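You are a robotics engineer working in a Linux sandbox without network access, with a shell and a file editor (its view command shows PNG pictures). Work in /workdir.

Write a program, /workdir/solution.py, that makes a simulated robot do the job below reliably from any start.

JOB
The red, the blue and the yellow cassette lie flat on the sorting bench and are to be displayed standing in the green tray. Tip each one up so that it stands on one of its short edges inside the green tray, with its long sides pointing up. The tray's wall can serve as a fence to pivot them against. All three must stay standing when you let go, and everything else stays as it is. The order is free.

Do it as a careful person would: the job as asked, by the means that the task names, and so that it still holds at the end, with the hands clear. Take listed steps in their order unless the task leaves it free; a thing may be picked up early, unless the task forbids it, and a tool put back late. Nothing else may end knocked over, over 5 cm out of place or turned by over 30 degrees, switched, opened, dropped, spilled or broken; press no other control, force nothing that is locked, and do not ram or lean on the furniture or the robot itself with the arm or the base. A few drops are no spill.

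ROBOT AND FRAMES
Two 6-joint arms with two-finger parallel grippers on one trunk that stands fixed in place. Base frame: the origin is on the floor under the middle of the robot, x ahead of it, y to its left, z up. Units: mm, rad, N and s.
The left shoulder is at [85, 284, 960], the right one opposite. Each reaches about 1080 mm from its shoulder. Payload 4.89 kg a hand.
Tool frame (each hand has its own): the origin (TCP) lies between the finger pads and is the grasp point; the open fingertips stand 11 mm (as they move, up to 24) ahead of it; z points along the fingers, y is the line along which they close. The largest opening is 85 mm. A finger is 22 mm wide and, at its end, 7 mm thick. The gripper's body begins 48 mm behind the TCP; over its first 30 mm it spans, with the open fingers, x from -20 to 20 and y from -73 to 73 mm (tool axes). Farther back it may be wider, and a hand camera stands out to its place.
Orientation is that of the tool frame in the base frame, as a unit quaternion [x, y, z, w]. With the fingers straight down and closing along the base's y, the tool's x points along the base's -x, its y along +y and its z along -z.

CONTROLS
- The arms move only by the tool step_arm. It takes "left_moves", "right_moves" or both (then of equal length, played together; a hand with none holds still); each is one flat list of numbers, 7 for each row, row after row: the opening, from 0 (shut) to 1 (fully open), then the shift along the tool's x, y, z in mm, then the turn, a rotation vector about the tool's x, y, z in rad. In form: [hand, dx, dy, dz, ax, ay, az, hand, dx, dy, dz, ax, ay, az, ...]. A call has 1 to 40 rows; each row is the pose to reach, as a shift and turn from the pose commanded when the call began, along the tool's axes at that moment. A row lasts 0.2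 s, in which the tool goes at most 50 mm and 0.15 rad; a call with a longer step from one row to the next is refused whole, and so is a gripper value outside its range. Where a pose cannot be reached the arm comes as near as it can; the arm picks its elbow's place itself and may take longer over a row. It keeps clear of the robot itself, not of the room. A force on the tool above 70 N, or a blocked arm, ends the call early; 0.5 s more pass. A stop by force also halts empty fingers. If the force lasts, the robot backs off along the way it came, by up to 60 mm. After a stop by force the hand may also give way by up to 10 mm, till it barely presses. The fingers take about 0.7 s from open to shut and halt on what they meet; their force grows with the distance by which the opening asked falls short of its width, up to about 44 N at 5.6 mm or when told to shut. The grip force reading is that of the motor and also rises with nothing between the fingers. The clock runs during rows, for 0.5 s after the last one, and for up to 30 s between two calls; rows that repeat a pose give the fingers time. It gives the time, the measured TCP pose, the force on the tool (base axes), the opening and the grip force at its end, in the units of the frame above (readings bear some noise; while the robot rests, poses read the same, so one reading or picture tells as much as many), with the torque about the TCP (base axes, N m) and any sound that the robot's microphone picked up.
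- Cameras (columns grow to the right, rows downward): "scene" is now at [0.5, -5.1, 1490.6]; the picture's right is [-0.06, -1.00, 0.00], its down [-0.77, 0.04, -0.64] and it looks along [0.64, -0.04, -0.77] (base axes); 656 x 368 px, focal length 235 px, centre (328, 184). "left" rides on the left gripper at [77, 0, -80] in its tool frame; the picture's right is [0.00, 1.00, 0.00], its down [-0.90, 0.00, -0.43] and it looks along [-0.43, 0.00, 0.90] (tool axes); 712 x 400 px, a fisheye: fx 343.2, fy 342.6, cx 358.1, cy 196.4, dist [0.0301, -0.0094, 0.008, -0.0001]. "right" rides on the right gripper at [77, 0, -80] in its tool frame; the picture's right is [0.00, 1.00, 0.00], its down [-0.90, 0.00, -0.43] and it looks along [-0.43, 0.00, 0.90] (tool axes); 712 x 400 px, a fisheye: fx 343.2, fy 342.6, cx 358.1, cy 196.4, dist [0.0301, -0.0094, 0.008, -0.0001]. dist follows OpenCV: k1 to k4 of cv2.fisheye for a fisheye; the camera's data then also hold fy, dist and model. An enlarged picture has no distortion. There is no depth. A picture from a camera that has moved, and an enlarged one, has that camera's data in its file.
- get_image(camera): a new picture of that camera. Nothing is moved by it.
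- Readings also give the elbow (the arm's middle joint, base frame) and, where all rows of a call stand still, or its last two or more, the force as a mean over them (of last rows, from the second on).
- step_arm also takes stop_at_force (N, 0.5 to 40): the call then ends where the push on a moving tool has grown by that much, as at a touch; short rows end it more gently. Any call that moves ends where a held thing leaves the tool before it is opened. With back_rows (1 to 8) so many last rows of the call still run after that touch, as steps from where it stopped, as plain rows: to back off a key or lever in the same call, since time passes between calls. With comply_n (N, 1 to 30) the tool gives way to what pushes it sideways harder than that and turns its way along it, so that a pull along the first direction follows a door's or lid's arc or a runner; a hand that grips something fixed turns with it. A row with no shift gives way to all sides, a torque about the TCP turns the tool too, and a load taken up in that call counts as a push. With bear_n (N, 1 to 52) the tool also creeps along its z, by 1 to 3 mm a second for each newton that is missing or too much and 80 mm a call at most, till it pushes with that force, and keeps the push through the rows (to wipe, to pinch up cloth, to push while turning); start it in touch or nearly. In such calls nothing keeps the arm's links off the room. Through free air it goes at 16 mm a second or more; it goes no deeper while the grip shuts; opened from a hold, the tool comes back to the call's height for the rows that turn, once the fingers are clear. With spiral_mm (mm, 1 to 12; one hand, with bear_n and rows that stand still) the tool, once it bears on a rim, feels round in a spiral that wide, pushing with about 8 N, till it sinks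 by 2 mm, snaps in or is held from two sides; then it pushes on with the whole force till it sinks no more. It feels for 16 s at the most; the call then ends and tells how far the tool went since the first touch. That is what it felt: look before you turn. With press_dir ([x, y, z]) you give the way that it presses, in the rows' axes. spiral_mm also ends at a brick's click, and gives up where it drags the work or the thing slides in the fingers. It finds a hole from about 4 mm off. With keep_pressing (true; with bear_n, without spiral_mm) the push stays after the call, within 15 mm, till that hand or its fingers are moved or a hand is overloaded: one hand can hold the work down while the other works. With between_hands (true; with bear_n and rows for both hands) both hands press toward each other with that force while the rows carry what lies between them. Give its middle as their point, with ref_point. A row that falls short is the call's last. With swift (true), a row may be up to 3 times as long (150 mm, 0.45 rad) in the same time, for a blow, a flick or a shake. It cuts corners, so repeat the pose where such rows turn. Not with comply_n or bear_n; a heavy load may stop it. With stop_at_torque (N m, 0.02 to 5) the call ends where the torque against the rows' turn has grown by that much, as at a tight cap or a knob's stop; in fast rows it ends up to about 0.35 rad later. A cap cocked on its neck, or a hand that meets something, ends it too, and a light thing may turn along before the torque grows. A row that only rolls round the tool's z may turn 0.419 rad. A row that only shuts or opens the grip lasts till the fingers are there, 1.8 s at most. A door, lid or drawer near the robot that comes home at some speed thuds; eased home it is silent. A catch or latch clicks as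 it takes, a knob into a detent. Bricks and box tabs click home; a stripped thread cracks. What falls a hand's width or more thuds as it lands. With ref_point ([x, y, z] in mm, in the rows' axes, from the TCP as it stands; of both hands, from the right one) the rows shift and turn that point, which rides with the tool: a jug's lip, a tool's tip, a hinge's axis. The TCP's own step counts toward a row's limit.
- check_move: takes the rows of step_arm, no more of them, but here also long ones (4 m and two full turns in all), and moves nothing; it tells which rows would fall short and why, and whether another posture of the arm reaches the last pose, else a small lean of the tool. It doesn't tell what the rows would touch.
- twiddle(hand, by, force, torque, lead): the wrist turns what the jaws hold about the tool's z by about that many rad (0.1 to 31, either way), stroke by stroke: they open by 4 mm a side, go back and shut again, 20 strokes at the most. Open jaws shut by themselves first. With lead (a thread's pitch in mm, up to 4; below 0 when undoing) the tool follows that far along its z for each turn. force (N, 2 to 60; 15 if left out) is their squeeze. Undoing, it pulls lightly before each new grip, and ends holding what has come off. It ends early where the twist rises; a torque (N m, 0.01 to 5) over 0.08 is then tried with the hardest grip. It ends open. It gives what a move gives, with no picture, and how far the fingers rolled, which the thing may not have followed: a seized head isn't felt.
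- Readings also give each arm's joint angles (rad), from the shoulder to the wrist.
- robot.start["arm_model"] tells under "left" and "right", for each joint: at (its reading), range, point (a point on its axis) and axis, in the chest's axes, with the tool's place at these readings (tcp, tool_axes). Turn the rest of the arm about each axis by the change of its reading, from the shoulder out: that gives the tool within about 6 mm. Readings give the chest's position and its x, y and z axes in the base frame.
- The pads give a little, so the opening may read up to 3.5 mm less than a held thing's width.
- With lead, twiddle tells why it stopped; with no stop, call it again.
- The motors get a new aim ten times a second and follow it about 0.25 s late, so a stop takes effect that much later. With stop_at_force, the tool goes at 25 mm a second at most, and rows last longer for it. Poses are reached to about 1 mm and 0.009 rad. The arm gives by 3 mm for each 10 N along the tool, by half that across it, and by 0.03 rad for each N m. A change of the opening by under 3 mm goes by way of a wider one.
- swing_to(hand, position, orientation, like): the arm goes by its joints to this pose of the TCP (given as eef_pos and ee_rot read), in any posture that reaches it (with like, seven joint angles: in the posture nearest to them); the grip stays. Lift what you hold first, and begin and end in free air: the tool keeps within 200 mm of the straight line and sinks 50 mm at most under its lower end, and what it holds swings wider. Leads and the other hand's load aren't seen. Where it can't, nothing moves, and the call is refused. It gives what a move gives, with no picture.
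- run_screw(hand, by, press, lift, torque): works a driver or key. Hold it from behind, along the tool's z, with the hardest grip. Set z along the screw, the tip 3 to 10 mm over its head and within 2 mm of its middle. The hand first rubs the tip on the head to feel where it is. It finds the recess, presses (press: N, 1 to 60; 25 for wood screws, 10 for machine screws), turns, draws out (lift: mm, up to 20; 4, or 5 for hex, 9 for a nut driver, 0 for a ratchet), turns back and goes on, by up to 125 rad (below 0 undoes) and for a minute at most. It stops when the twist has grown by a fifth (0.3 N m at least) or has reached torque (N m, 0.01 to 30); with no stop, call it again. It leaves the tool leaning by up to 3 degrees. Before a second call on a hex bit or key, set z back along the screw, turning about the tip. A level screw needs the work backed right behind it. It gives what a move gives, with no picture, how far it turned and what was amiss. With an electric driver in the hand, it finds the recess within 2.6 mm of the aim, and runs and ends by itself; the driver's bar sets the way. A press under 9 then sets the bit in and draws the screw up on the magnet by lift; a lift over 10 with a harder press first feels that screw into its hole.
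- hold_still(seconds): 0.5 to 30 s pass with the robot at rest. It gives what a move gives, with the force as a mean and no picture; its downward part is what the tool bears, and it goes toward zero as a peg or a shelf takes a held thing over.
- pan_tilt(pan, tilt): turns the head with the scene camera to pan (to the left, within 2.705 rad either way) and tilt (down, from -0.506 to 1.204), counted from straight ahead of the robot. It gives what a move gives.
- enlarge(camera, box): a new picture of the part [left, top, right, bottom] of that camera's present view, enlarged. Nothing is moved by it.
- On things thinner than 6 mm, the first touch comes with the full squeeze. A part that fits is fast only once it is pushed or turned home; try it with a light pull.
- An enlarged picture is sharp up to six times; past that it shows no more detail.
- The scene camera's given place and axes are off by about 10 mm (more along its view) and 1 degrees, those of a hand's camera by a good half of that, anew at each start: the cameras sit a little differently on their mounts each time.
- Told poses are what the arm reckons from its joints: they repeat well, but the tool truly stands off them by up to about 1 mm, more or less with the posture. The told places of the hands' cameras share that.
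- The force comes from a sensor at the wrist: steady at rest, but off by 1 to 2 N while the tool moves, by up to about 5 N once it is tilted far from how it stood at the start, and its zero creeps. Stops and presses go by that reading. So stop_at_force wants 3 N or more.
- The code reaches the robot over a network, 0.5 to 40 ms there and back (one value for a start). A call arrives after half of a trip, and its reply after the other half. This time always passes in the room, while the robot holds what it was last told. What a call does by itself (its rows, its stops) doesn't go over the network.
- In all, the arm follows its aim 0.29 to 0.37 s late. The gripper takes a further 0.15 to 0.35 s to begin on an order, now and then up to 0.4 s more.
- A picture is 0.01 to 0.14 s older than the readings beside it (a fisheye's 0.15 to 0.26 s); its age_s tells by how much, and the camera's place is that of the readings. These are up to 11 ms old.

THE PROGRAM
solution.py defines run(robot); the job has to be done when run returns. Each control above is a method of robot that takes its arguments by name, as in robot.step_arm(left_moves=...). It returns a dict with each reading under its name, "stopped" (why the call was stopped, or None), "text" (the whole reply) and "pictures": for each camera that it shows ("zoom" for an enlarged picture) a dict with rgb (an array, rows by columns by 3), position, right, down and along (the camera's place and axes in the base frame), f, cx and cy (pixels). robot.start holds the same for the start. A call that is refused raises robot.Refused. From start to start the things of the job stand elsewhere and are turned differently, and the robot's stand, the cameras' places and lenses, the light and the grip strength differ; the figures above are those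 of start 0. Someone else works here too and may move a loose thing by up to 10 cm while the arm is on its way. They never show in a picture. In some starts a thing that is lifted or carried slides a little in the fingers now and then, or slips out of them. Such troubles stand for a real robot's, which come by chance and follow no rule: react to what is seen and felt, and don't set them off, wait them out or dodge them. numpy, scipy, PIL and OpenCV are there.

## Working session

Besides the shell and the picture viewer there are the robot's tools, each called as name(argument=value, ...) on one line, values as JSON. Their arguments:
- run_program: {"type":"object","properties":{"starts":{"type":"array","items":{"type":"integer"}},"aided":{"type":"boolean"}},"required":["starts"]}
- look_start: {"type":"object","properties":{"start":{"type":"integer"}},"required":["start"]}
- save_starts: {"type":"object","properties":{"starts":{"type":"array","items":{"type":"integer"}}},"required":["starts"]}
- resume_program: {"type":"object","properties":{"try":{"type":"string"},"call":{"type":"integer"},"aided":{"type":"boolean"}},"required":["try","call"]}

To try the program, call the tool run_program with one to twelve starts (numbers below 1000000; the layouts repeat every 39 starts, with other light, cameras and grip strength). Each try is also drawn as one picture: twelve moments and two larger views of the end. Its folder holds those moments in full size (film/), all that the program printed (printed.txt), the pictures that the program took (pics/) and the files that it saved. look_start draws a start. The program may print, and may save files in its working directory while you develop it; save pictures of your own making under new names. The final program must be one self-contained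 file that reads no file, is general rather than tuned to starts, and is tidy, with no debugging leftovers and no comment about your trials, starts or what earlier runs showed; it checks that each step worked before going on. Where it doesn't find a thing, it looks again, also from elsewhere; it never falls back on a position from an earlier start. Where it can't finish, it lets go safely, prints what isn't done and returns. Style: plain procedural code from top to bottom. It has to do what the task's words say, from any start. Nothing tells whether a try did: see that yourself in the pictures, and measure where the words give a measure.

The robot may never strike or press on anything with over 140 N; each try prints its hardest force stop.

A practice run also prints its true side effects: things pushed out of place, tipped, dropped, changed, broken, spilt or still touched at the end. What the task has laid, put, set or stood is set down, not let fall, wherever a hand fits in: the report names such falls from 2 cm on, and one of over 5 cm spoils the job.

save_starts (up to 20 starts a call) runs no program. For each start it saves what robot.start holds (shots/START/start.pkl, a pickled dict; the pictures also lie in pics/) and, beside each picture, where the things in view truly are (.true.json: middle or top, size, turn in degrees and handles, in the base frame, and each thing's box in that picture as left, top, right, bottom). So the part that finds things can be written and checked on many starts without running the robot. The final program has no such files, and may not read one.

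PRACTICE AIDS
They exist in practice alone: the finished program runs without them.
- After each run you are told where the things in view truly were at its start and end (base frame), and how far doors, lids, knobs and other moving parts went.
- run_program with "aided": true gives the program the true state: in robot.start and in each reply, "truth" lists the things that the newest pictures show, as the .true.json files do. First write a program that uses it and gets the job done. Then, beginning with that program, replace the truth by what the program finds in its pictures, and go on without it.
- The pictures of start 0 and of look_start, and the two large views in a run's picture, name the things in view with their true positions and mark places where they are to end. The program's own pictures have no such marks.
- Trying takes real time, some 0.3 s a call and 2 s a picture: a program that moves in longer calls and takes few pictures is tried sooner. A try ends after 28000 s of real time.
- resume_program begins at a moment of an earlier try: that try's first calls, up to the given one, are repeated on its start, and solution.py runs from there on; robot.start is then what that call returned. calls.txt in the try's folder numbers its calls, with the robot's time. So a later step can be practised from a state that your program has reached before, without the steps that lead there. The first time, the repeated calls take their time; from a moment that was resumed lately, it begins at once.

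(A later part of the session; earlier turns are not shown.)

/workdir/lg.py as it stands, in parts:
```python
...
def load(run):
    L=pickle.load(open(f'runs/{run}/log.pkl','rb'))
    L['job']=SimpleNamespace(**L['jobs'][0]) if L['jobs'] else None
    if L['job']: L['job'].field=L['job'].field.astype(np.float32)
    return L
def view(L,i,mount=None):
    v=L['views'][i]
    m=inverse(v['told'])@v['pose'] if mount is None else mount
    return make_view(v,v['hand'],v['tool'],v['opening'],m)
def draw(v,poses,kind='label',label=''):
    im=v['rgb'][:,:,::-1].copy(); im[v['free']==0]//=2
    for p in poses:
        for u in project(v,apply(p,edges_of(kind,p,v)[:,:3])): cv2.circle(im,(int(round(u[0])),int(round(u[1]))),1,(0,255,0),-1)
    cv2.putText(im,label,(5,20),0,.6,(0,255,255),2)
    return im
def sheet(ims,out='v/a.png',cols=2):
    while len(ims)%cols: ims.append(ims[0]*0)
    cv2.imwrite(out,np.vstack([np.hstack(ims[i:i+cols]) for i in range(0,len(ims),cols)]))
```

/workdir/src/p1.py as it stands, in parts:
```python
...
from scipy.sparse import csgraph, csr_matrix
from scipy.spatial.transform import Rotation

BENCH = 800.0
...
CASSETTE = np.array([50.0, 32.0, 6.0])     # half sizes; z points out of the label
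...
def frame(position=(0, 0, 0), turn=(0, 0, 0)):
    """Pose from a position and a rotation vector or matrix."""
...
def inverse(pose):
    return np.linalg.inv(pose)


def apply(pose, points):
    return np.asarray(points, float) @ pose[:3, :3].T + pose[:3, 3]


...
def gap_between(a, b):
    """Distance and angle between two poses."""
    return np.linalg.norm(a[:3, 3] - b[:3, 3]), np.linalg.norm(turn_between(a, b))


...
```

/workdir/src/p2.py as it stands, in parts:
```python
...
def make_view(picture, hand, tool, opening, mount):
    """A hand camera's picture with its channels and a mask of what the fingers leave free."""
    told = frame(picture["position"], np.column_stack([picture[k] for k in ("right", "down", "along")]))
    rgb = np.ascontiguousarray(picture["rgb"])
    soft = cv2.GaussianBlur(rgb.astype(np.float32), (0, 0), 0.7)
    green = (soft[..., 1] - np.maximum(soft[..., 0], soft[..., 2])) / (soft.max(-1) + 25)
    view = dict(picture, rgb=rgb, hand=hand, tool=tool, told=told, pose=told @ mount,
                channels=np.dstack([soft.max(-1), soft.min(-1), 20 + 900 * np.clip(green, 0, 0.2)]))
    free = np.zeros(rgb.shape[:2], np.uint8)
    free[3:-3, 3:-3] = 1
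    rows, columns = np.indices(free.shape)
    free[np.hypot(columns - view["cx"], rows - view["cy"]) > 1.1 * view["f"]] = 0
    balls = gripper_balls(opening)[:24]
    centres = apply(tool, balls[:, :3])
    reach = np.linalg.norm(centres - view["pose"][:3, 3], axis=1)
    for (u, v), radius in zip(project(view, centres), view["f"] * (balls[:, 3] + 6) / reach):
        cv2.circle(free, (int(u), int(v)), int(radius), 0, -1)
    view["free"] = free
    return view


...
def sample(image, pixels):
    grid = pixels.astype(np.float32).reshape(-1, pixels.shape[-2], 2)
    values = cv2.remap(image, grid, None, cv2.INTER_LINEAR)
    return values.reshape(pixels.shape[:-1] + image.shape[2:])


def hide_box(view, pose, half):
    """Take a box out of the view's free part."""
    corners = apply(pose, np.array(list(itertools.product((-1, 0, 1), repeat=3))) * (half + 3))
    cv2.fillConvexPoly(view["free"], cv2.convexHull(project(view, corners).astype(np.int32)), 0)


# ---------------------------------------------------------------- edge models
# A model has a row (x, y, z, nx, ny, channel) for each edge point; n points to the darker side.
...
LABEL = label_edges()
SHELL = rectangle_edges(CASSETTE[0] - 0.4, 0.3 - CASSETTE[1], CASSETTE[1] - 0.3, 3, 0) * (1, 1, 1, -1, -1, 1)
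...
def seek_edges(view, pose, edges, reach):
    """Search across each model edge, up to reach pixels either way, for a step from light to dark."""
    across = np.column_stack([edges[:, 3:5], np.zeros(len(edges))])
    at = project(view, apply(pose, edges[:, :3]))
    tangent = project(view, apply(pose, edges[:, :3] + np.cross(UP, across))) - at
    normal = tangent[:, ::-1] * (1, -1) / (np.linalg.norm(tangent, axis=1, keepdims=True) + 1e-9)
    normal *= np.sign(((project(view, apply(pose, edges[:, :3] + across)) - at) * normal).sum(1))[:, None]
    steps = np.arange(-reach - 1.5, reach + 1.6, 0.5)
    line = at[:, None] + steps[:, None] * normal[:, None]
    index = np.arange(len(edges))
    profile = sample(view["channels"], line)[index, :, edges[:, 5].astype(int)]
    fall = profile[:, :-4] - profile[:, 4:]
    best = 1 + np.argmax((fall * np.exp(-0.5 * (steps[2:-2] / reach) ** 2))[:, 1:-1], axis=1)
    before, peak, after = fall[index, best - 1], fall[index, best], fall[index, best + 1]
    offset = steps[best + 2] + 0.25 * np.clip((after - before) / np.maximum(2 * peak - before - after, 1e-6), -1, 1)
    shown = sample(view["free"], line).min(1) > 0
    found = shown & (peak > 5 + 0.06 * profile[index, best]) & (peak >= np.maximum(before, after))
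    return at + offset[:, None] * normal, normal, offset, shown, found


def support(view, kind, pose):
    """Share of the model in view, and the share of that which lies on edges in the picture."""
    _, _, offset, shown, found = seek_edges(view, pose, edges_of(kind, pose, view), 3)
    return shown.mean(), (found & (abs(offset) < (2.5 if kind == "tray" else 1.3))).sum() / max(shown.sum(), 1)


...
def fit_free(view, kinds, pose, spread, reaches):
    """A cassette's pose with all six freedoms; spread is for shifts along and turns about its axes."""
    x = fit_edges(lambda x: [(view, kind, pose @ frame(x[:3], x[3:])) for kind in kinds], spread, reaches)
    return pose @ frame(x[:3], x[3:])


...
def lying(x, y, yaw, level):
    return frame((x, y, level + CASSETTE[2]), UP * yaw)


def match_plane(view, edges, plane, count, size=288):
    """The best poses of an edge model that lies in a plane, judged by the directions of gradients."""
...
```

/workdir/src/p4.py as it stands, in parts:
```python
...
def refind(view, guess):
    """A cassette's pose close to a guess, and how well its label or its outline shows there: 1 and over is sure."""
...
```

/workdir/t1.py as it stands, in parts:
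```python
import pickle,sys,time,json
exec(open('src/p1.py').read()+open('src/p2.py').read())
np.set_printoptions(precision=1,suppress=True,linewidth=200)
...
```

```bash
cd /workdir; cat src/p4.py src/dev.py lg.py t13.py
```

```text
# ---------------------------------------------------------------- moves

def tool_pose(job, hand):
    return frame(job.reading[hand + "_eef_pos"], Rotation.from_quat(job.reading[hand + "_ee_rot"]).as_matrix())


def play(job, hand, poses, **guard):
    """Move through tool poses, one a row. False if the move was stopped."""
    for first in range(0, len(poses), 28):
        start = tool_pose(job, hand)
        rows = [(job.opening[hand] / OPEN, *apply(inverse(start), pose[:3, 3]), *turn_between(start, pose))
                for pose in poses[first:first + 28]]
        job.reading = job.robot.step_arm(**{hand + "_moves": np.ravel(rows).tolist()}, **guard)
        if job.reading["stopped"]:
            return False
    return True


def between(start, goal, step):
    """Poses after start on the straight way to goal, at most step mm apart."""
    length, angle = gap_between(start, goal)
    count = int(max(length / step, angle / min(0.11, step / 100))) + 1
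    return [shifted(start @ frame(turn=share * turn_between(start, goal)), share * (goal - start)[:3, 3])
            for share in np.linspace(0, 1, count + 1)[1:]]


def move_straight(job, hand, goal, step=20):
    return play(job, hand, between(tool_pose(job, hand), goal, step) + [goal])


def feel_toward(job, hand, goal, step):
    """Go straight and slowly toward goal. True if the hand met something on the way."""
    return not play(job, hand, between(tool_pose(job, hand), goal, step), stop_at_force=4)


def set_grip(job, hand, opening):
    job.opening[hand] = opening
    play(job, hand, [tool_pose(job, hand)])
    return job.reading[hand + "_opening"]


def travel(job, hand, goal, colour=None, held=None):
    """Take the hand to goal on a way that keeps clear. True if it got there."""
    path, room = plan_path(job, hand, goal, colour, held)
    poses = [path[0]]
    for pose, following in zip(path[1:], path[2:]):
        if differ(poses[-1], following, 35, 0.11):
            poses += between(poses[-1], pose, 45)
    poses += between(poses[-1], goal, 45) + [goal]
    guard = {"stop_at_force": 10} if room < 0 else {}
    arrived = play(job, hand, poses[1:], **guard)
    return arrived and not differ(tool_pose(job, hand), goal, 8, 0.05)


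def park(job, hand):
    goal = hand_pose((480, 520 * SIDE[hand], 1130), np.pi, 0)
    job.opening[hand] = OPEN
    return gap_between(tool_pose(job, hand), goal)[0] < 10 or travel(job, hand, goal)


def make_way_for(job, hand):
    return all(park(job, other) for other in SIDE if other != hand)


# ---------------------------------------------------------------- looking

def look(job, hand):
    picture = job.robot.get_image(camera=hand)["pictures"][hand]
    return make_view(picture, hand, tool_pose(job, hand), job.reading[hand + "_opening"], job.mount[hand])


def settled(job, pose):
    """A seen cassette's pose, put level on the bench or the tray's floor if it is close to that."""
    in_tray = np.all(abs(apply(inverse(job.tray), pose[:3, 3]))[:2] < TRAY[:2])
    level = TRAY_FLOOR if in_tray else BENCH
    if pose[2, 2] > np.cos(0.07) and pose[2, 3] < level + CASSETTE[2] + 6:
        return lying(pose[0, 3], pose[1, 3], yaw_of(pose), level)
    return pose


def survey(job):
    """Look over the whole bench for the tray, the cassettes and the clutter. False without a tray."""
    rows = []
    for hand, s in SIDE.items():
        near = [hand_pose((660 + 35 * (-1) ** k, s * (500 - 95 * k), 1090), np.pi, 0.14) for k in range(6)]
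        far = [hand_pose((880 + 35 * (-1) ** k, s * (30 + 95 * k), 1070), s * (0.09 * k - 0.55), 0.66) for k in range(7)]
        make_way_for(job, hand)
        rows += [[look(job, hand) for pose in stations if travel(job, hand, pose)] for stations in (near, far)]
    views = [view for row in rows for view in row]
    groups = {}
    for group in find_labels(views):
        names = [label_colour(view, pose) for view, pose, _ in group]
        groups.setdefault(max(COLOURS, key=names.count), group)
    before, job.mount = job.mount, calibrate(list(groups.values()))
    for view in views:
        view["pose"] = view["told"] @ job.mount[view["hand"]]
    tray = find_tray(views)
    if tray is None:
        return False
    job.tray = tray
    for colour, group in groups.items():
        view, pose, _ = max(group, key=lambda sighting: sighting[2])
        job.cassettes[colour] = settled(job, view["pose"] @ inverse(view["told"] @ before[view["hand"]]) @ pose)
    pairs = [stereo(first, second) for row in rows for first, second in zip(row, row[1:])]
    boxes = [(tray, TRAY)] + [(pose, CASSETTE) for pose in job.cassettes.values()]
    job.field, job.bench = distance_field(height_map(raised_points(pairs)), boxes), bench_map(pairs)
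    return True


def refind(view, guess):
    """A cassette's pose close to a guess, and how well its label or its outline shows there: 1 and over is sure."""
    if apply(inverse(guess), view["pose"][:3, 3])[2] < 0:
        guess = guess @ frame(turn=(np.pi, 0, 0))
    pose = fit_free(view, ["label", "shell"], guess, (5, 5, 3, 0.03, 0.03, 0.1), (10, 7, 5, 3, 2, 2))
    (shown, label), (_, shell) = (support(view, kind, pose) for kind in ("label", "shell"))
    return pose, max(label / 0.5, shell / 0.7) * (shown > 0.4)


def find_near(job, view, colour, expected):
    """A cassette's pose in about the plane in which it is expected, or None."""
    pose, surety = refind(view, expected)
    if surety >= 1.2:
        return pose
    fits = [(pose, surety)] + [refind(view, guess) for edges in (LABEL, SHELL + (0, 0, CASSETTE[2], 0, 0, 0))
                               for guess in match_plane(view, edges, pose, 3, 144)]
    others = [other for name, other in job.cassettes.items() if name != colour]
    fits = [fit for fit in fits if fit[1] >= 1 and all(gap_between(fit[0], other)[0] > 15 for other in others)]
    return max(fits, key=lambda fit: fit[1])[0] if fits else None


def lookouts(job, hand, target, leans=(0.9, -0.25)):
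    """Tool poses from which the camera sees a point aslant, out of the glare: the nearest, then from other sides."""
    poses = np.array([hand_pose(target, yaw, lean) @ frame((12, 0, -237))
                      for yaw in np.radians(np.arange(0, 360, 15)) for lean in leans])
    poses = poses[arm_room(job, hand, poses, OPEN) > 25]
    way = abs(arm_joints(hand, poses)[0] - arm_joints(hand, tool_pose(job, hand))[0]).sum(1)
    chosen = []
    for pose in poses[np.argsort(way)]:
        if all(np.linalg.norm(apply(pose, CAMERA) - apply(other, CAMERA)) > 200 for other in chosen):
            chosen.append(pose)
    return chosen


def sight(job, hand, colour):
    """Find a cassette again, from here or else from elsewhere. Forget its place if it isn't seen."""
    expected = job.cassettes[colour]
    pose = find_near(job, look(job, hand), colour, expected)
    for lookout in lookouts(job, hand, expected[:3, 3])[:2]:
        if pose is None and travel(job, hand, lookout):
            pose = find_near(job, look(job, hand), colour, expected)
    if pose is None:
        del job.cassettes[colour]
        return False
    job.cassettes[colour] = settled(job, pose)
    return True


def approach(job, hand, colour, tool):
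    """Hover over a tool pose planned on a cassette and look. The pose as seen from there, or None if it has moved."""
    before = job.cassettes[colour]
    if not (make_way_for(job, hand) and travel(job, hand, hover_over(tool))):
        job.failed.append((hand, tool))
        return None
    if not sight(job, hand, colour) or differ(before, job.cassettes[colour], 9, 0.1):
        return None
    if differ(tool_pose(job, hand), hover_over(tool), 8, 0.05) and not travel(job, hand, hover_over(tool)):
        return None
    return job.cassettes[colour] @ inverse(before) @ tool


def held_pose(job, view, colour, held):
    """Where a cassette sits in the hand now, or None if it isn't seen there."""
    for pivot in np.radians((0, 12, -12, 24, -24, 36, -36)):
        pose = find_near(job, view, colour, view["tool"] @ frame(turn=(0, pivot, 0)) @ held)
        if pose is not None:
            return gripped(inverse(view["tool"]) @ pose)
    return None


def is_holding(job, hand):
    return abs(job.reading[hand + "_opening"] - 2 * CASSETTE[1]) < 4


def check_tray(job, view, cassettes):
    """Bring the tray's pose up to date. False if the view doesn't show it."""
    view = dict(view, free=view["free"].copy())
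    for pose in cassettes:
        hide_box(view, pose, CASSETTE)
    tray = fit_level([view], ["tray"], job.tray, (10, 6, 4, 3))
    if support(view, "tray", tray)[1] < 0.55:
        tray = find_tray([view], job.tray)
    if tray is not None and differ(tray, job.tray, 7, 0.06):
        job.tray = tray
    return tray is not None


# ---------------------------------------------------------------- the steps

def slide(job, colour, hand, opening, stroke, end):
    """Press the fingertips on a cassette and draw it over the bench."""
    job.opening[hand] = opening
    start = approach(job, hand, colour, stroke[0])
    if start is None:
        return
    if not feel_toward(job, hand, shifted(start, 8 * UP), 5) and feel_toward(job, hand, shifted(start, -7 * UP), 1.5):
        touch = tool_pose(job, hand)
        if abs(touch[2, 3] - start[2, 3]) < 5:
            play(job, hand, [shifted(touch, -UP * (5 if opening > 50 else 3.5))] * 2)
            sunk = UP * (tool_pose(job, hand)[2, 3] - start[2, 3])
            poses = [shifted(pose, sunk) for pose in [start, *stroke[1:]]]
            play(job, hand, [pose for a, b in zip(poses, poses[1:]) for pose in between(a, b, 5)], stop_at_force=25)
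            job.cassettes[colour] = end
    move_straight(job, hand, shifted(tool_pose(job, hand), 10 * UP))
    move_straight(job, hand, hover_over(shifted(tool_pose(job, hand), -5 * UP)))
    sight(job, hand, colour)


def pick(job, colour, hand, planned):
    """Grip a cassette and lift it. Its pose in the tool frame, or None."""
    job.opening[hand] = OPEN
    tool = approach(job, hand, colour, planned)
    if tool is None:
        return None
    if move_straight(job, hand, hover_over(tool)):
        if not feel_toward(job, hand, shifted(tool, 0.3 * (hover_over(tool) - tool)[:3, 3]), 5):
            feel_toward(job, hand, tool, 2.5)
    reached = tool_pose(job, hand)
    if gap_between(reached, tool)[0] < 4.5:
        set_grip(job, hand, 0)
        if is_holding(job, hand):
            move_straight(job, hand, raised(hand, reached, 85))
            return gripped(inverse(reached) @ job.cassettes[colour])
        set_grip(job, hand, OPEN)
    job.failed.append((hand, planned))
    move_straight(job, hand, hover_over(tool))
    return None


def stand(job, colour, hand, held):
    """Carry a held cassette to the tray, turn it upright and set it down. True once it rests on the floor."""
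    place = None
    for _ in range(6):
        if not is_holding(job, hand):
            return False
        if place is None:
            place = plan_stand(job, hand, held, colour)[0]
        if not travel(job, hand, shifted(place, OVER_RIM * UP) @ inverse(held), colour, held):
            place = None
            continue
        view, tray, before = look(job, hand), job.tray, held
        seen = held_pose(job, view, colour, held)
        held = held if seen is None else seen
        others = [pose for other, pose in job.cassettes.items() if other != colour]
        check_tray(job, view, others + [view["tool"] @ held])
        if job.tray is not tray or differ(before, held, 5, 0.07):
            place = None
            continue
        tool = place @ inverse(held)
        move_straight(job, hand, shifted(tool, OVER_RIM * UP))
        if not feel_toward(job, hand, shifted(tool, 8 * UP), 5) and feel_toward(job, hand, shifted(tool, -12 * UP), 1.2):
            seen = held_pose(job, look(job, hand), colour, held)
            held = held if seen is None else seen
            job.cassettes[colour] = tool_pose(job, hand) @ held
            if is_holding(job, hand) and abs(job.cassettes[colour][2, 0]) > np.cos(np.radians(2.5)):
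                return True
        move_straight(job, hand, shifted(tool, OVER_RIM * UP))
    return False


def let_go(job, colour, hand):
    """Open, draw back and see whether the cassette stands."""
    set_grip(job, hand, OPEN)
    move_straight(job, hand, hover_over(tool_pose(job, hand)), 8)
    pose = find_near(job, look(job, hand), colour, job.cassettes[colour])
    if pose is None:
        del job.cassettes[colour]


def unfinished(job):
    return [colour for colour in COLOURS if colour not in job.cassettes or not stands_in_tray(job, job.cassettes[colour])]


def work(job):
    """Take the next step on the cassette that has the least room."""
    plans = {colour: plan_grasp(job, colour) for colour in unfinished(job) if colour in job.cassettes}
    colour = min(plans, key=lambda c: plans[c][2] + 200 * (job.slides[c] >= 6))
    hand, tool, room = plans[colour]
    if room < 9 and job.slides[colour] < 6:
        job.slides[colour] += 1
        stroke = plan_slide(job, colour)
        if stroke:
            slide(job, colour, *stroke)
            return
    if room < 0:
        job.slides[colour] = 6
        return
    held = pick(job, colour, hand, tool)
    if held is None:
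        return
    if stand(job, colour, hand, held):
        let_go(job, colour, hand)
    else:
        set_grip(job, hand, OPEN)
        del job.cassettes[colour]


def run(robot):
    job = SimpleNamespace(robot=robot, reading=robot.start, opening=dict.fromkeys(SIDE, OPEN),
                          mount=dict.fromkeys(SIDE, frame()), tray=frame(), cassettes={},
                          field=np.full(GRID_SHAPE, 300, np.float32), bench=None,
                          failed=[], slides=dict.fromkeys(COLOURS, 0))
    survey(job)
    for _ in range(16):
        if not any(colour in job.cassettes for colour in unfinished(job)):
            break
        work(job)
    for hand in SIDE:
        park(job, hand)
    print("Not done:", unfinished(job))


# ---- dev logging
import pickle, time, traceback
np.set_printoptions(precision=1, suppress=True, linewidth=200)
_LOG = dict(views=[], jobs=[])
_N = [0]
def _fmt(x):
    if isinstance(x, np.ndarray) and x.shape == (4, 4):
        return f"<{x[0,3]:.1f},{x[1,3]:.1f},{x[2,3]:.1f} yaw{np.degrees(yaw_of(x)):.0f} xz{np.degrees(np.arcsin(np.clip(x[2,0],-1,1))):.1f} zz{x[2,2]:.2f}>"
    if isinstance(x, np.ndarray): return f"arr{x.shape}"
    if isinstance(x, (tuple, list)): return "(" + ",".join(_fmt(y) for y in x[:6]) + ")"
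    if isinstance(x, (float, np.floating)): return f"{x:.1f}"
    if isinstance(x, (SimpleNamespace, dict)): return ""
    return str(x)
def _wrap(name):
    f = globals()[name]
    def g(*a, **k):
        r = f(*a, **k)
        print(f"[{_N[0]}] {name}", *[_fmt(x) for x in a], "->", _fmt(r))
        return r
    globals()[name] = g
for _n in "plan_grasp plan_slide find_near held_pose pick stand set_grip check_tray approach".split(): _wrap(_n)
_look = look
def look(job, hand):
    v = _look(job, hand)
    _LOG["views"].append({k: x for k, x in v.items() if k not in ("channels", "free")} | dict(opening=job.reading[hand + "_opening"], truth=_LOG.get("truth")))
    if len(_LOG["views"]) > 26:
        print(f"[{_N[0]}] look #{len(_LOG['views']) - 1}", hand, _fmt(v["tool"]), [(t["name"][0], t["centre"], t["yaw"], t.get("tilt")) for t in _LOG.get("truth") or [] if t["name"] in ("cassette", "tray")])
    return v
_pp = plan_path
def plan_path(job, hand, goal, *a):
    r = _pp(job, hand, goal, *a)
    if r[1] < 3: print("   tight path", round(r[1], 1), _fmt(goal), "top", r[0][:, 2, 3].max().round())
    return r
_sv = survey
def survey(job):
    r = _sv(job)
    print("survey", r, {c: _fmt(p) for c, p in job.cassettes.items()}, _fmt(job.tray), [m[:3, 3] for m in job.mount.values()])
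    _LOG["jobs"].append({k: (x.astype(np.float16) if k == "field" else pickle.loads(pickle.dumps(x))) for k, x in vars(job).items() if k not in ("robot", "reading")})
    return r
class _Robot:
    def __init__(s, r): s.r = r; s.start = r.start; s.Refused = r.Refused
    def __getattr__(s, n):
        def call(**k):
            _N[0] += 1
            r = getattr(s.r, n)(**k)
            if n == "get_image": _LOG["truth"] = r.get("truth")
            if r.get("stopped"):
                h = "left" if "left_moves" in k else "right"
                print(f"[{_N[0]}]   stop t={r.get('time')}", r["stopped"], r[h + "_eef_pos"], r[h + "_contact_force"], r[h + "_opening"])
            if "sound" in r and r["sound"]: print(f"[{_N[0]}]   sound", r["sound"])
            return r
        return call
_run = run
def run(robot):
    try:
        _run(_Robot(robot))
    except Exception:
        print(traceback.format_exc())
    pickle.dump(_LOG, open("log.pkl", "wb"))
import pickle,sys,time,json
from types import SimpleNamespace
exec(''.join(open(f'src/p{i}.py').read() for i in (1,2,3,4)))
np.set_printoptions(precision=1,suppress=True,linewidth=200)
def load(run):
    L=pickle.load(open(f'runs/{run}/log.pkl','rb'))
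    L['job']=SimpleNamespace(**L['jobs'][0]) if L['jobs'] else None
    if L['job']: L['job'].field=L['job'].field.astype(np.float32)
    return L
def view(L,i,mount=None):
    v=L['views'][i]
    m=inverse(v['told'])@v['pose'] if mount is None else mount
    return make_view(v,v['hand'],v['tool'],v['opening'],m)
def draw(v,poses,kind='label',label=''):
    im=v['rgb'][:,:,::-1].copy(); im[v['free']==0]//=2
    for p in poses:
        for u in project(v,apply(p,edges_of(kind,p,v)[:,:3])): cv2.circle(im,(int(round(u[0])),int(round(u[1]))),1,(0,255,0),-1)
    cv2.putText(im,label,(5,20),0,.6,(0,255,255),2)
    return im
def sheet(ims,out='v/a.png',cols=2):
    while len(ims)%cols: ims.append(ims[0]*0)
    cv2.imwrite(out,np.vstack([np.hstack(ims[i:i+cols]) for i in range(0,len(ims),cols)]))
from lg import *
import os
def rebuild(run):
    f=f'runs/{run}/H.npy'
    L=load(run); job=L['job']
    if not os.path.exists(f):
        V=[view(L,i,job.mount[L['views'][i]['hand']]) for i in range(26)]
        rows=[V[:6],V[6:13],V[13:19],V[19:]]
        np.save(f,height_map(raised_points([stereo(a,b) for r in rows for a,b in zip(r,r[1:])])))
    H=np.load(f)
    job.field=distance_field(H,[(job.tray,TRAY)]+[(p,CASSETTE) for p in job.cassettes.values()])
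    return job,H
if __name__=='__main__':
  for run in sys.argv[1:]:
    job,H=rebuild(run); print(run)
    for c in sorted(job.cassettes,key=lambda c:-job.cassettes[c][0,3]):
        for k in range(4):
            t=time.time();hand,tool,room=plan_grasp(job,c)
            p=job.cassettes[c]
            print('  ',c[0],p[:2,3].round(),round(np.degrees(yaw_of(p))),hand[0],'lean',round(np.degrees(np.arcsin(tool[2,0]))),'yaw',round(np.degrees(yaw_of(tool))),'room',round(room,1),'t',round(time.time()-t,1),end=' ')
            if room>=9: break
            b=plan_slide(job,c)
            if b is None: print('no slide',end=' ');break
            print('slide',b[0][0],b[1]); job.cassettes[c]=b[3]
        held=inverse(tool)@job.cassettes[c]
        pl,r=plan_stand(job,hand,held,c)
        W,rm,cost=plan_carry(job,hand,c,held,job.cassettes[c],shifted(pl,OVER_RIM*UP)); job.cassettes[c]=pl
        print('cost',round(cost,1),'room',round(rm),' '.join(f"{np.degrees(tipping(held,w@held)[2]):.0f}/{tipping(held,w@held)[0][2]-800:.0f}" for w in W[:11]),len(W))
```

```bash
cd /workdir; ls runs; ls runs/009_start1 runs/009_start5; grep -n "look #2[6-9]\|look #3[0-2]\|held_pose\|pick" runs/009_start1/printed.txt | cut -c1-330 | head -30; cat x3.py | head -60
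```

```text
003_start20
004_start20
005_start20
006_start20
007_start0
007_start10
007_start20
007_start21
007_start3
007_start30
007_start31
007_start37
007_start4
007_start8
008_start0
008_start20
008_start21
008_start4
009_start0
009_start1
009_start2
009_start3
009_start5
009_start6
009_start7
009_start8
010_start6
011_start1
012_start1
013_start1
014_start1
runs/009_start1:
H.npy
calls.txt
film
film.png
log.pkl
pics
printed.txt
solution.py

runs/009_start5:
H.npy
calls.txt
film
film.png
log.pkl
pics
printed.txt
solution.py
5:[62] look #26 left <937.3,-22.0,889.6 yaw15 xz30.0 zz-0.87> [('c', [654.0, 268.0, 806.0], 166.0, 0), ('c', [786.0, -365.0, 806.0], 170.0, 0), ('c', [974.0, -11.0, 806.0], 15.0, 0), ('t', [750.0, -41.0, 825.0], -131.0, 0)]
9:[67] pick  yellow left <950.5,-19.0,822.9 yaw15 xz30.0 zz-0.87> -> <12.9,-0.0,27.3 yaw0 xz30.1 zz-0.86>
10:[69] look #27 left <804.1,-22.1,947.8 yaw80 xz-59.6 zz-0.51> [('c', [654.0, 268.0, 806.0], 166.0, 0), ('c', [786.0, -365.0, 806.0], 170.0, 0), ('c', [800.0, -41.0, 923.0], 160.0, 90), ('t', [750.0, -41.0, 825.0], -131.0, 0)]
12:[69] held_pose   yellow <12.9,-0.0,27.3 yaw0 xz30.1 zz-0.86> -> <13.4,0.0,29.9 yaw0 xz31.0 zz-0.86>
14:[71] look #28 left <809.2,-9.8,950.9 yaw80 xz-59.1 zz-0.51> [('c', [654.0, 268.0, 806.0], 166.0, 0), ('c', [786.0, -365.0, 806.0], 170.0, 0), ('c', [805.0, -29.0, 926.0], 115.0, 89), ('t', [750.0, -41.0, 825.0], -131.0, 0)]
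16:[71] held_pose   yellow <13.4,0.0,29.9 yaw0 xz31.0 zz-0.86> -> <13.2,0.0,30.3 yaw0 xz31.4 zz-0.85>
19:[75] look #29 left <809.8,-10.1,879.4 yaw81 xz-58.7 zz-0.52> [('c', [654.0, 268.0, 806.0], 166.0, 0), ('c', [786.0, -365.0, 806.0], 170.0, 0), ('c', [806.0, -29.0, 854.0], 115.0, 89), ('t', [750.0, -41.0, 825.0], -131.0, 0)]
27:[75] held_pose   yellow <13.2,0.0,30.3 yaw0 xz31.4 zz-0.85> -> None
30:[78] look #30 left <812.1,11.2,937.0 yaw81 xz-58.6 zz-0.52> [('c', [654.0, 268.0, 806.0], 166.0, 0), ('c', [786.0, -365.0, 806.0], 170.0, 0), ('c', [807.0, -28.0, 854.0], -108.0, 90), ('t', [750.0, -41.0, 825.0], -131.0, 0)]
34:[81] look #31 left <701.7,251.6,885.0 yaw165 xz45.0 zz-0.71> [('c', [654.0, 268.0, 806.0], 166.0, 0), ('c', [786.0, -365.0, 806.0], 170.0, 0), ('c', [807.0, -28.0, 854.0], -108.0, 90), ('t', [750.0, -41.0, 825.0], -131.0, 0)]
39:[86] pick  red left <684.3,256.3,822.3 yaw165 xz45.0 zz-0.71> -> <9.5,0.0,32.5 yaw0 xz45.0 zz-0.71>
43:[91] look #32 right <739.3,-350.3,884.7 yaw-22 xz45.1 zz-0.71> [('c', [656.0, 267.0, 806.0], 166.0, 0), ('c', [786.0, -365.0, 806.0], 170.0, 0), ('c', [807.0, -28.0, 854.0], -108.0, 90), ('t', [750.0, -41.0, 825.0], -131.0, 0)]
48:[96] pick  blue right <755.3,-357.4,822.3 yaw-22 xz45.0 zz-0.71> -> <9.8,-0.0,32.5 yaw180 xz-44.7 zz-0.71>

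def run(robot):
    np.set_printoptions(precision=1,suppress=True)
    job = SimpleNamespace(robot=robot, reading=robot.start, opening=dict.fromkeys(SIDE, OPEN), mount=dict.fromkeys(SIDE, frame()))
    hand='left'
    def truth():
        r=robot.get_image(camera=hand); T=tool_pose(job,hand)
        return min((t for t in r['truth'] if t['name']=='cassette'),key=lambda t:np.linalg.norm(t['centre']-T[:3,3]))
    def show(tag):
        t=truth(); T=tool_pose(job,hand); d=apply(inverse(T),t['centre'])
        print(f"{tag} u{(d[0]+d[2])*.707:.0f} n{(d[0]-d[2])*.707:.0f} t{t['tilt']} o{job.reading[hand+'_opening']:.0f};",end=' ')
        return is_holding(job,hand)
    t=truth()
    for cycle in range(7):
        c=lying(*t['centre'][:2],np.radians(166+(t['yaw']-166+90)%180-90),800)
        tool=c@tip_pose(-25,1.5-6,0,np.radians(45),64)
        job.opening[hand]=OPEN
        move_straight(job,hand,shifted(tool,130*UP)); move_straight(job,hand,shifted(tool,30*UP)); move_straight(job,hand,tool,8)
        set_grip(job,hand,0)
        edge=c@frame((50,0,-6))
        tips=[shifted(edge@frame(turn=(0,a,0))@inverse(edge)@tool,UP*min(3,20*a)) for a in np.linspace(0,np.pi/2,15)[1:]]
        ok=play(job,hand,tips+tips[-1:]); ok=show('tip') and ok
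        top=shifted(tips[-1],60*UP)
        if ok: ok=move_straight(job,hand,top); ok=show('lift') and ok
        for k in range(3):
            if ok: ok=play(job,hand,[shifted(top,(0,50*np.sin(a),0)) for a in np.linspace(0,2*np.pi,13)]+[top]); ok=show('move') and ok
        print()
        if ok:
            feel_toward(job,hand,shifted(tips[-1],-6*UP),4)
            up=tool_pose(job,hand)[2,3]-tips[-1][2,3]+2
            play(job,hand,[shifted(p,UP*up*k/14) for k,p in reversed(list(enumerate(tips)))]+[shifted(tool,3*UP)])
        set_grip(job,hand,OPEN); move_straight(job,hand,shifted(tool_pose(job,hand),60*UP)); move_straight(job,hand,shifted(tool,90*UP)); t=truth()
        if t['tilt'] not in (0,180): print(t); break
```

```bash
cd /workdir; cat > t14.py <<'E'
from lg import *
L=load('009_start1')
held=frame((13.2,0,30.3),np.column_stack([(np.cos(.548),0,np.sin(.548)),(0,-1,0),(np.sin(.548),0,-np.cos(.548))]))
ims=[]
for i in (28,29):
    v=view(L,i); p,s=refind(v,v['tool']@held); print(s,support(v,'label',p),support(v,'shell',p))
    ims.append(draw(v,[p],'label',str(i)))
for i in (30,):
    v=view(L,i); ims.append(draw(v,[],'label',str(i)))
L=load('009_start0')
for i in range(26,len(L['views'])):
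    v=view(L,i); 
    if v['opening']<70: ims.append(draw(v,[],'label','s0 %d'%i))
sheet(ims[:6])
E
python3 t14.py; sed -n 19,30p runs/009_start1/printed.txt | cut -c1-250
```

```text
1.271523178807947 (np.float64(0.9207317073170732), np.float64(0.6357615894039735)) (np.float64(0.7222222222222222), np.float64(0.8205128205128205))
0.6666666666666666 (np.float64(0.9146341463414634), np.float64(0.3333333333333333)) (np.float64(0.7222222222222222), np.float64(0.2692307692307692))
[75] look #29 left <809.8,-10.1,879.4 yaw81 xz-58.7 zz-0.52> [('c', [654.0, 268.0, 806.0], 166.0, 0), ('c', [786.0, -365.0, 806.0], 170.0, 0), ('c', [806.0, -29.0, 854.0], 115.0, 89), ('t', [750.0, -41.0, 825.0], -131.0, 0)]
[75] find_near   yellow <806.7,-28.9,852.4 yaw-154 xz-89.9 zz-0.00> -> None
[75] find_near   yellow <807.7,-22.9,849.0 yaw81 xz-78.1 zz0.21> -> None
[75] find_near   yellow <805.9,-34.0,857.0 yaw-100 xz-77.9 zz-0.21> -> None
[75] find_near   yellow <808.7,-16.4,847.0 yaw81 xz-66.1 zz0.41> -> None
[75] find_near   yellow <805.2,-38.1,862.5 yaw-99 xz-65.9 zz-0.41> -> None
[75] find_near   yellow <809.8,-9.6,846.4 yaw81 xz-54.1 zz0.59> -> None
[75] find_near   yellow <804.8,-40.9,868.7 yaw-99 xz-53.9 zz-0.59> -> None
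[75] held_pose   yellow <13.2,0.0,30.3 yaw0 xz31.4 zz-0.85> -> None
[75] stand  yellow left <12.9,-0.0,27.3 yaw0 xz30.1 zz-0.86> -> True
[76] set_grip  left 85.0 -> 85.0
[78] look #30 left <812.1,11.2,937.0 yaw81 xz-58.6 zz-0.52> [('c', [654.0, 268.0, 806.0], 166.0, 0), ('c', [786.0, -365.0, 806.0], 170.0, 0), ('c', [807.0, -28.0, 854.0], -108.0, 90), ('t', [750.0, -41.0, 825.0], -131.0, 0)]
```

View /workdir/v/a.png

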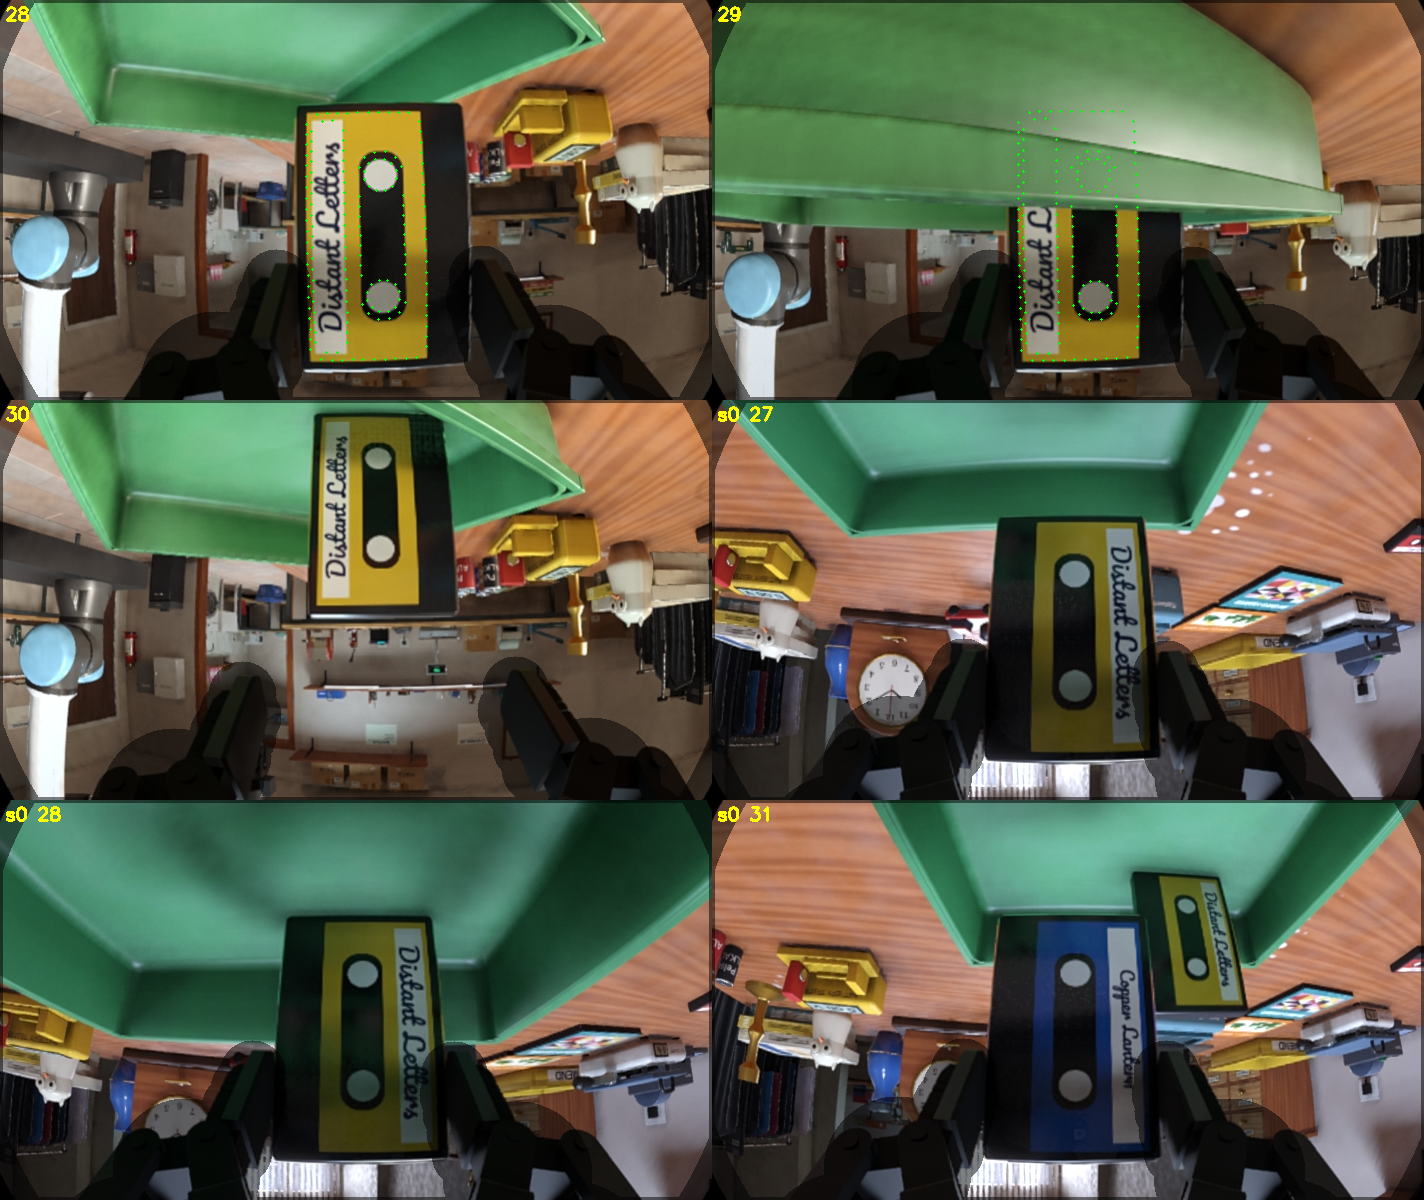

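```bash
cd /workdir; cp -r src src_old1; python3 - <<'E'
import re
p=open('src/p1.py').read()
p=p.replace("from scipy.spatial.transform import Rotation","from scipy.spatial.transform import Rotation, Slerp")
open('src/p1.py','w').write(p)
p=open('src/p2.py').read()
p=p.replace("""told=told, pose=told @ mount,
""","""told=told, pose=told @ mount, screens=[],
""")
a=p.index("def hide_box"); b=p.index("# ---------------------------------------------------------------- edge models")
p=p[:a]+'''def screened(view, points):
    """Which points lie behind the view's screens, which are boxes (pose, half sizes)."""
    hidden = np.zeros(len(points), bool)
    for pose, half in view["screens"]:
        eye, local = apply(inverse(pose), view["pose"][:3, 3]), apply(inverse(pose), points)
        shares = np.sort([(side * half - eye) / (local - eye + 1e-9) for side in (-1, 1)], axis=0)
        enter, leave = shares[0].max(1), shares[1].min(1)
        hidden |= (0 < enter) & (enter < leave) & (leave < 1)
    return hidden


'''+p[b:]
p=p.replace("""    shown = sample(view["free"], line).min(1) > 0
""","""    shown = (sample(view["free"], line).min(1) > 0) & ~screened(view, apply(pose, edges[:, :3]))
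""")
open('src/p2.py','w').write(p)
E
cat > t15.py <<'E'
from lg import *
def find_lying(views, kind):
    edges, least = (LABEL, 0.55) if kind == "label" else (SHELL + (0, 0, CASSETTE[2], 0, 0, 0), 0.65)
    groups = []
    for view in views:
        eye, along = view["pose"][:3, 3], view["pose"][:3, 2]
        middle = eye + along * (eye[2] - BENCH) / max(-along[2], 0.5)
        for pose in match_plane(view, edges, lying(middle[0], middle[1], 0, BENCH), 6):
            pose = fit_free(view, [kind], pose, (5, 5, 2, 0.02, 0.02, 0.1), (6, 4, 3, 2, 2))
            shown, share = support(view, kind, pose)
            if shown > 0.7 and share > least:
                group = next((g for g in groups if gap_between(g[-1][1], pose)[0] < 12), None)
                if group is None:
                    groups.append(group := [])
                group.append((view, pose, shown * share))
    return sorted(groups, key=lambda group: -sum(quality for _, _, quality in group))
def one(run):
    L=load(run); job=L['job']
    V=[view(L,i,job.mount[L['views'][i]['hand']]) for i in range(26)]
    t=time.time();G=find_lying(V,'shell')
    s=run+' t%.0f '%(time.time()-t)
    for g in G[:6]:
        d=min(gap_between(g[0][1],p)[0] for p in job.cassettes.values())
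        s+=f" | {'T' if d<12 else 'F'} n{len(g)} q{np.mean([x[2] for x in g]):.2f} z{np.median([x[1][2,3] for x in g]):.0f}"
    return s
from multiprocessing import Pool
cv2.setNumThreads(1)
with Pool(4) as P:
    for s in P.imap(one,['008_start0','008_start4','008_start20','008_start21']+['009_start%d'%i for i in (1,2,3,5,6,7,8)]): print(s)
E
nproc; time python3 t15.py
```

```text
2
008_start0 t16  | T n5 q0.90 z806 | T n4 q0.85 z806 | T n2 q0.95 z806 | F n1 q0.87 z810 | F n1 q0.54 z806
008_start4 t14  | T n4 q0.90 z806 | T n4 q0.88 z805 | T n2 q0.91 z807 | F n1 q0.91 z809 | F n1 q0.68 z807 | F n1 q0.55 z806
008_start20 t17  | T n9 q0.85 z806 | T n6 q0.92 z806 | T n5 q0.88 z805 | F n1 q0.96 z810 | F n1 q0.67 z806
008_start21 t15  | T n5 q0.91 z806 | T n5 q0.85 z806 | T n5 q0.85 z808 | F n1 q0.90 z808 | F n1 q0.51 z807
009_start1 t18  | T n6 q0.88 z805 | T n4 q0.91 z806 | T n3 q0.88 z806 | F n1 q0.69 z809 | F n1 q0.58 z806
009_start2 t19  | T n6 q0.85 z806 | T n5 q0.93 z806 | T n3 q0.85 z805 | F n1 q0.83 z809
009_start3 t18  | T n7 q0.87 z805 | T n6 q0.88 z806 | T n4 q0.91 z805 | F n1 q0.92 z809 | F n1 q0.66 z807 | F n1 q0.54 z808
009_start5 t20  | T n6 q0.88 z807 | T n4 q0.97 z807 | T n4 q0.89 z806 | F n1 q0.67 z806
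009_start6 t12  | T n5 q0.88 z806 | T n5 q0.77 z806 | T n3 q0.85 z805 | F n1 q0.86 z809 | F n1 q0.65 z807 | F n1 q0.54 z807
009_start7 t12  | T n6 q0.90 z807 | T n5 q0.86 z807 | T n3 q0.90 z806 | F n1 q0.71 z808 | F n1 q0.47 z807
009_start8 t12  | T n8 q0.91 z806 | T n5 q0.94 z806 | T n4 q0.81 z806 | F n1 q0.90 z810
real	0m56.967s
user	1m39.374s
sys	0m12.258s
```

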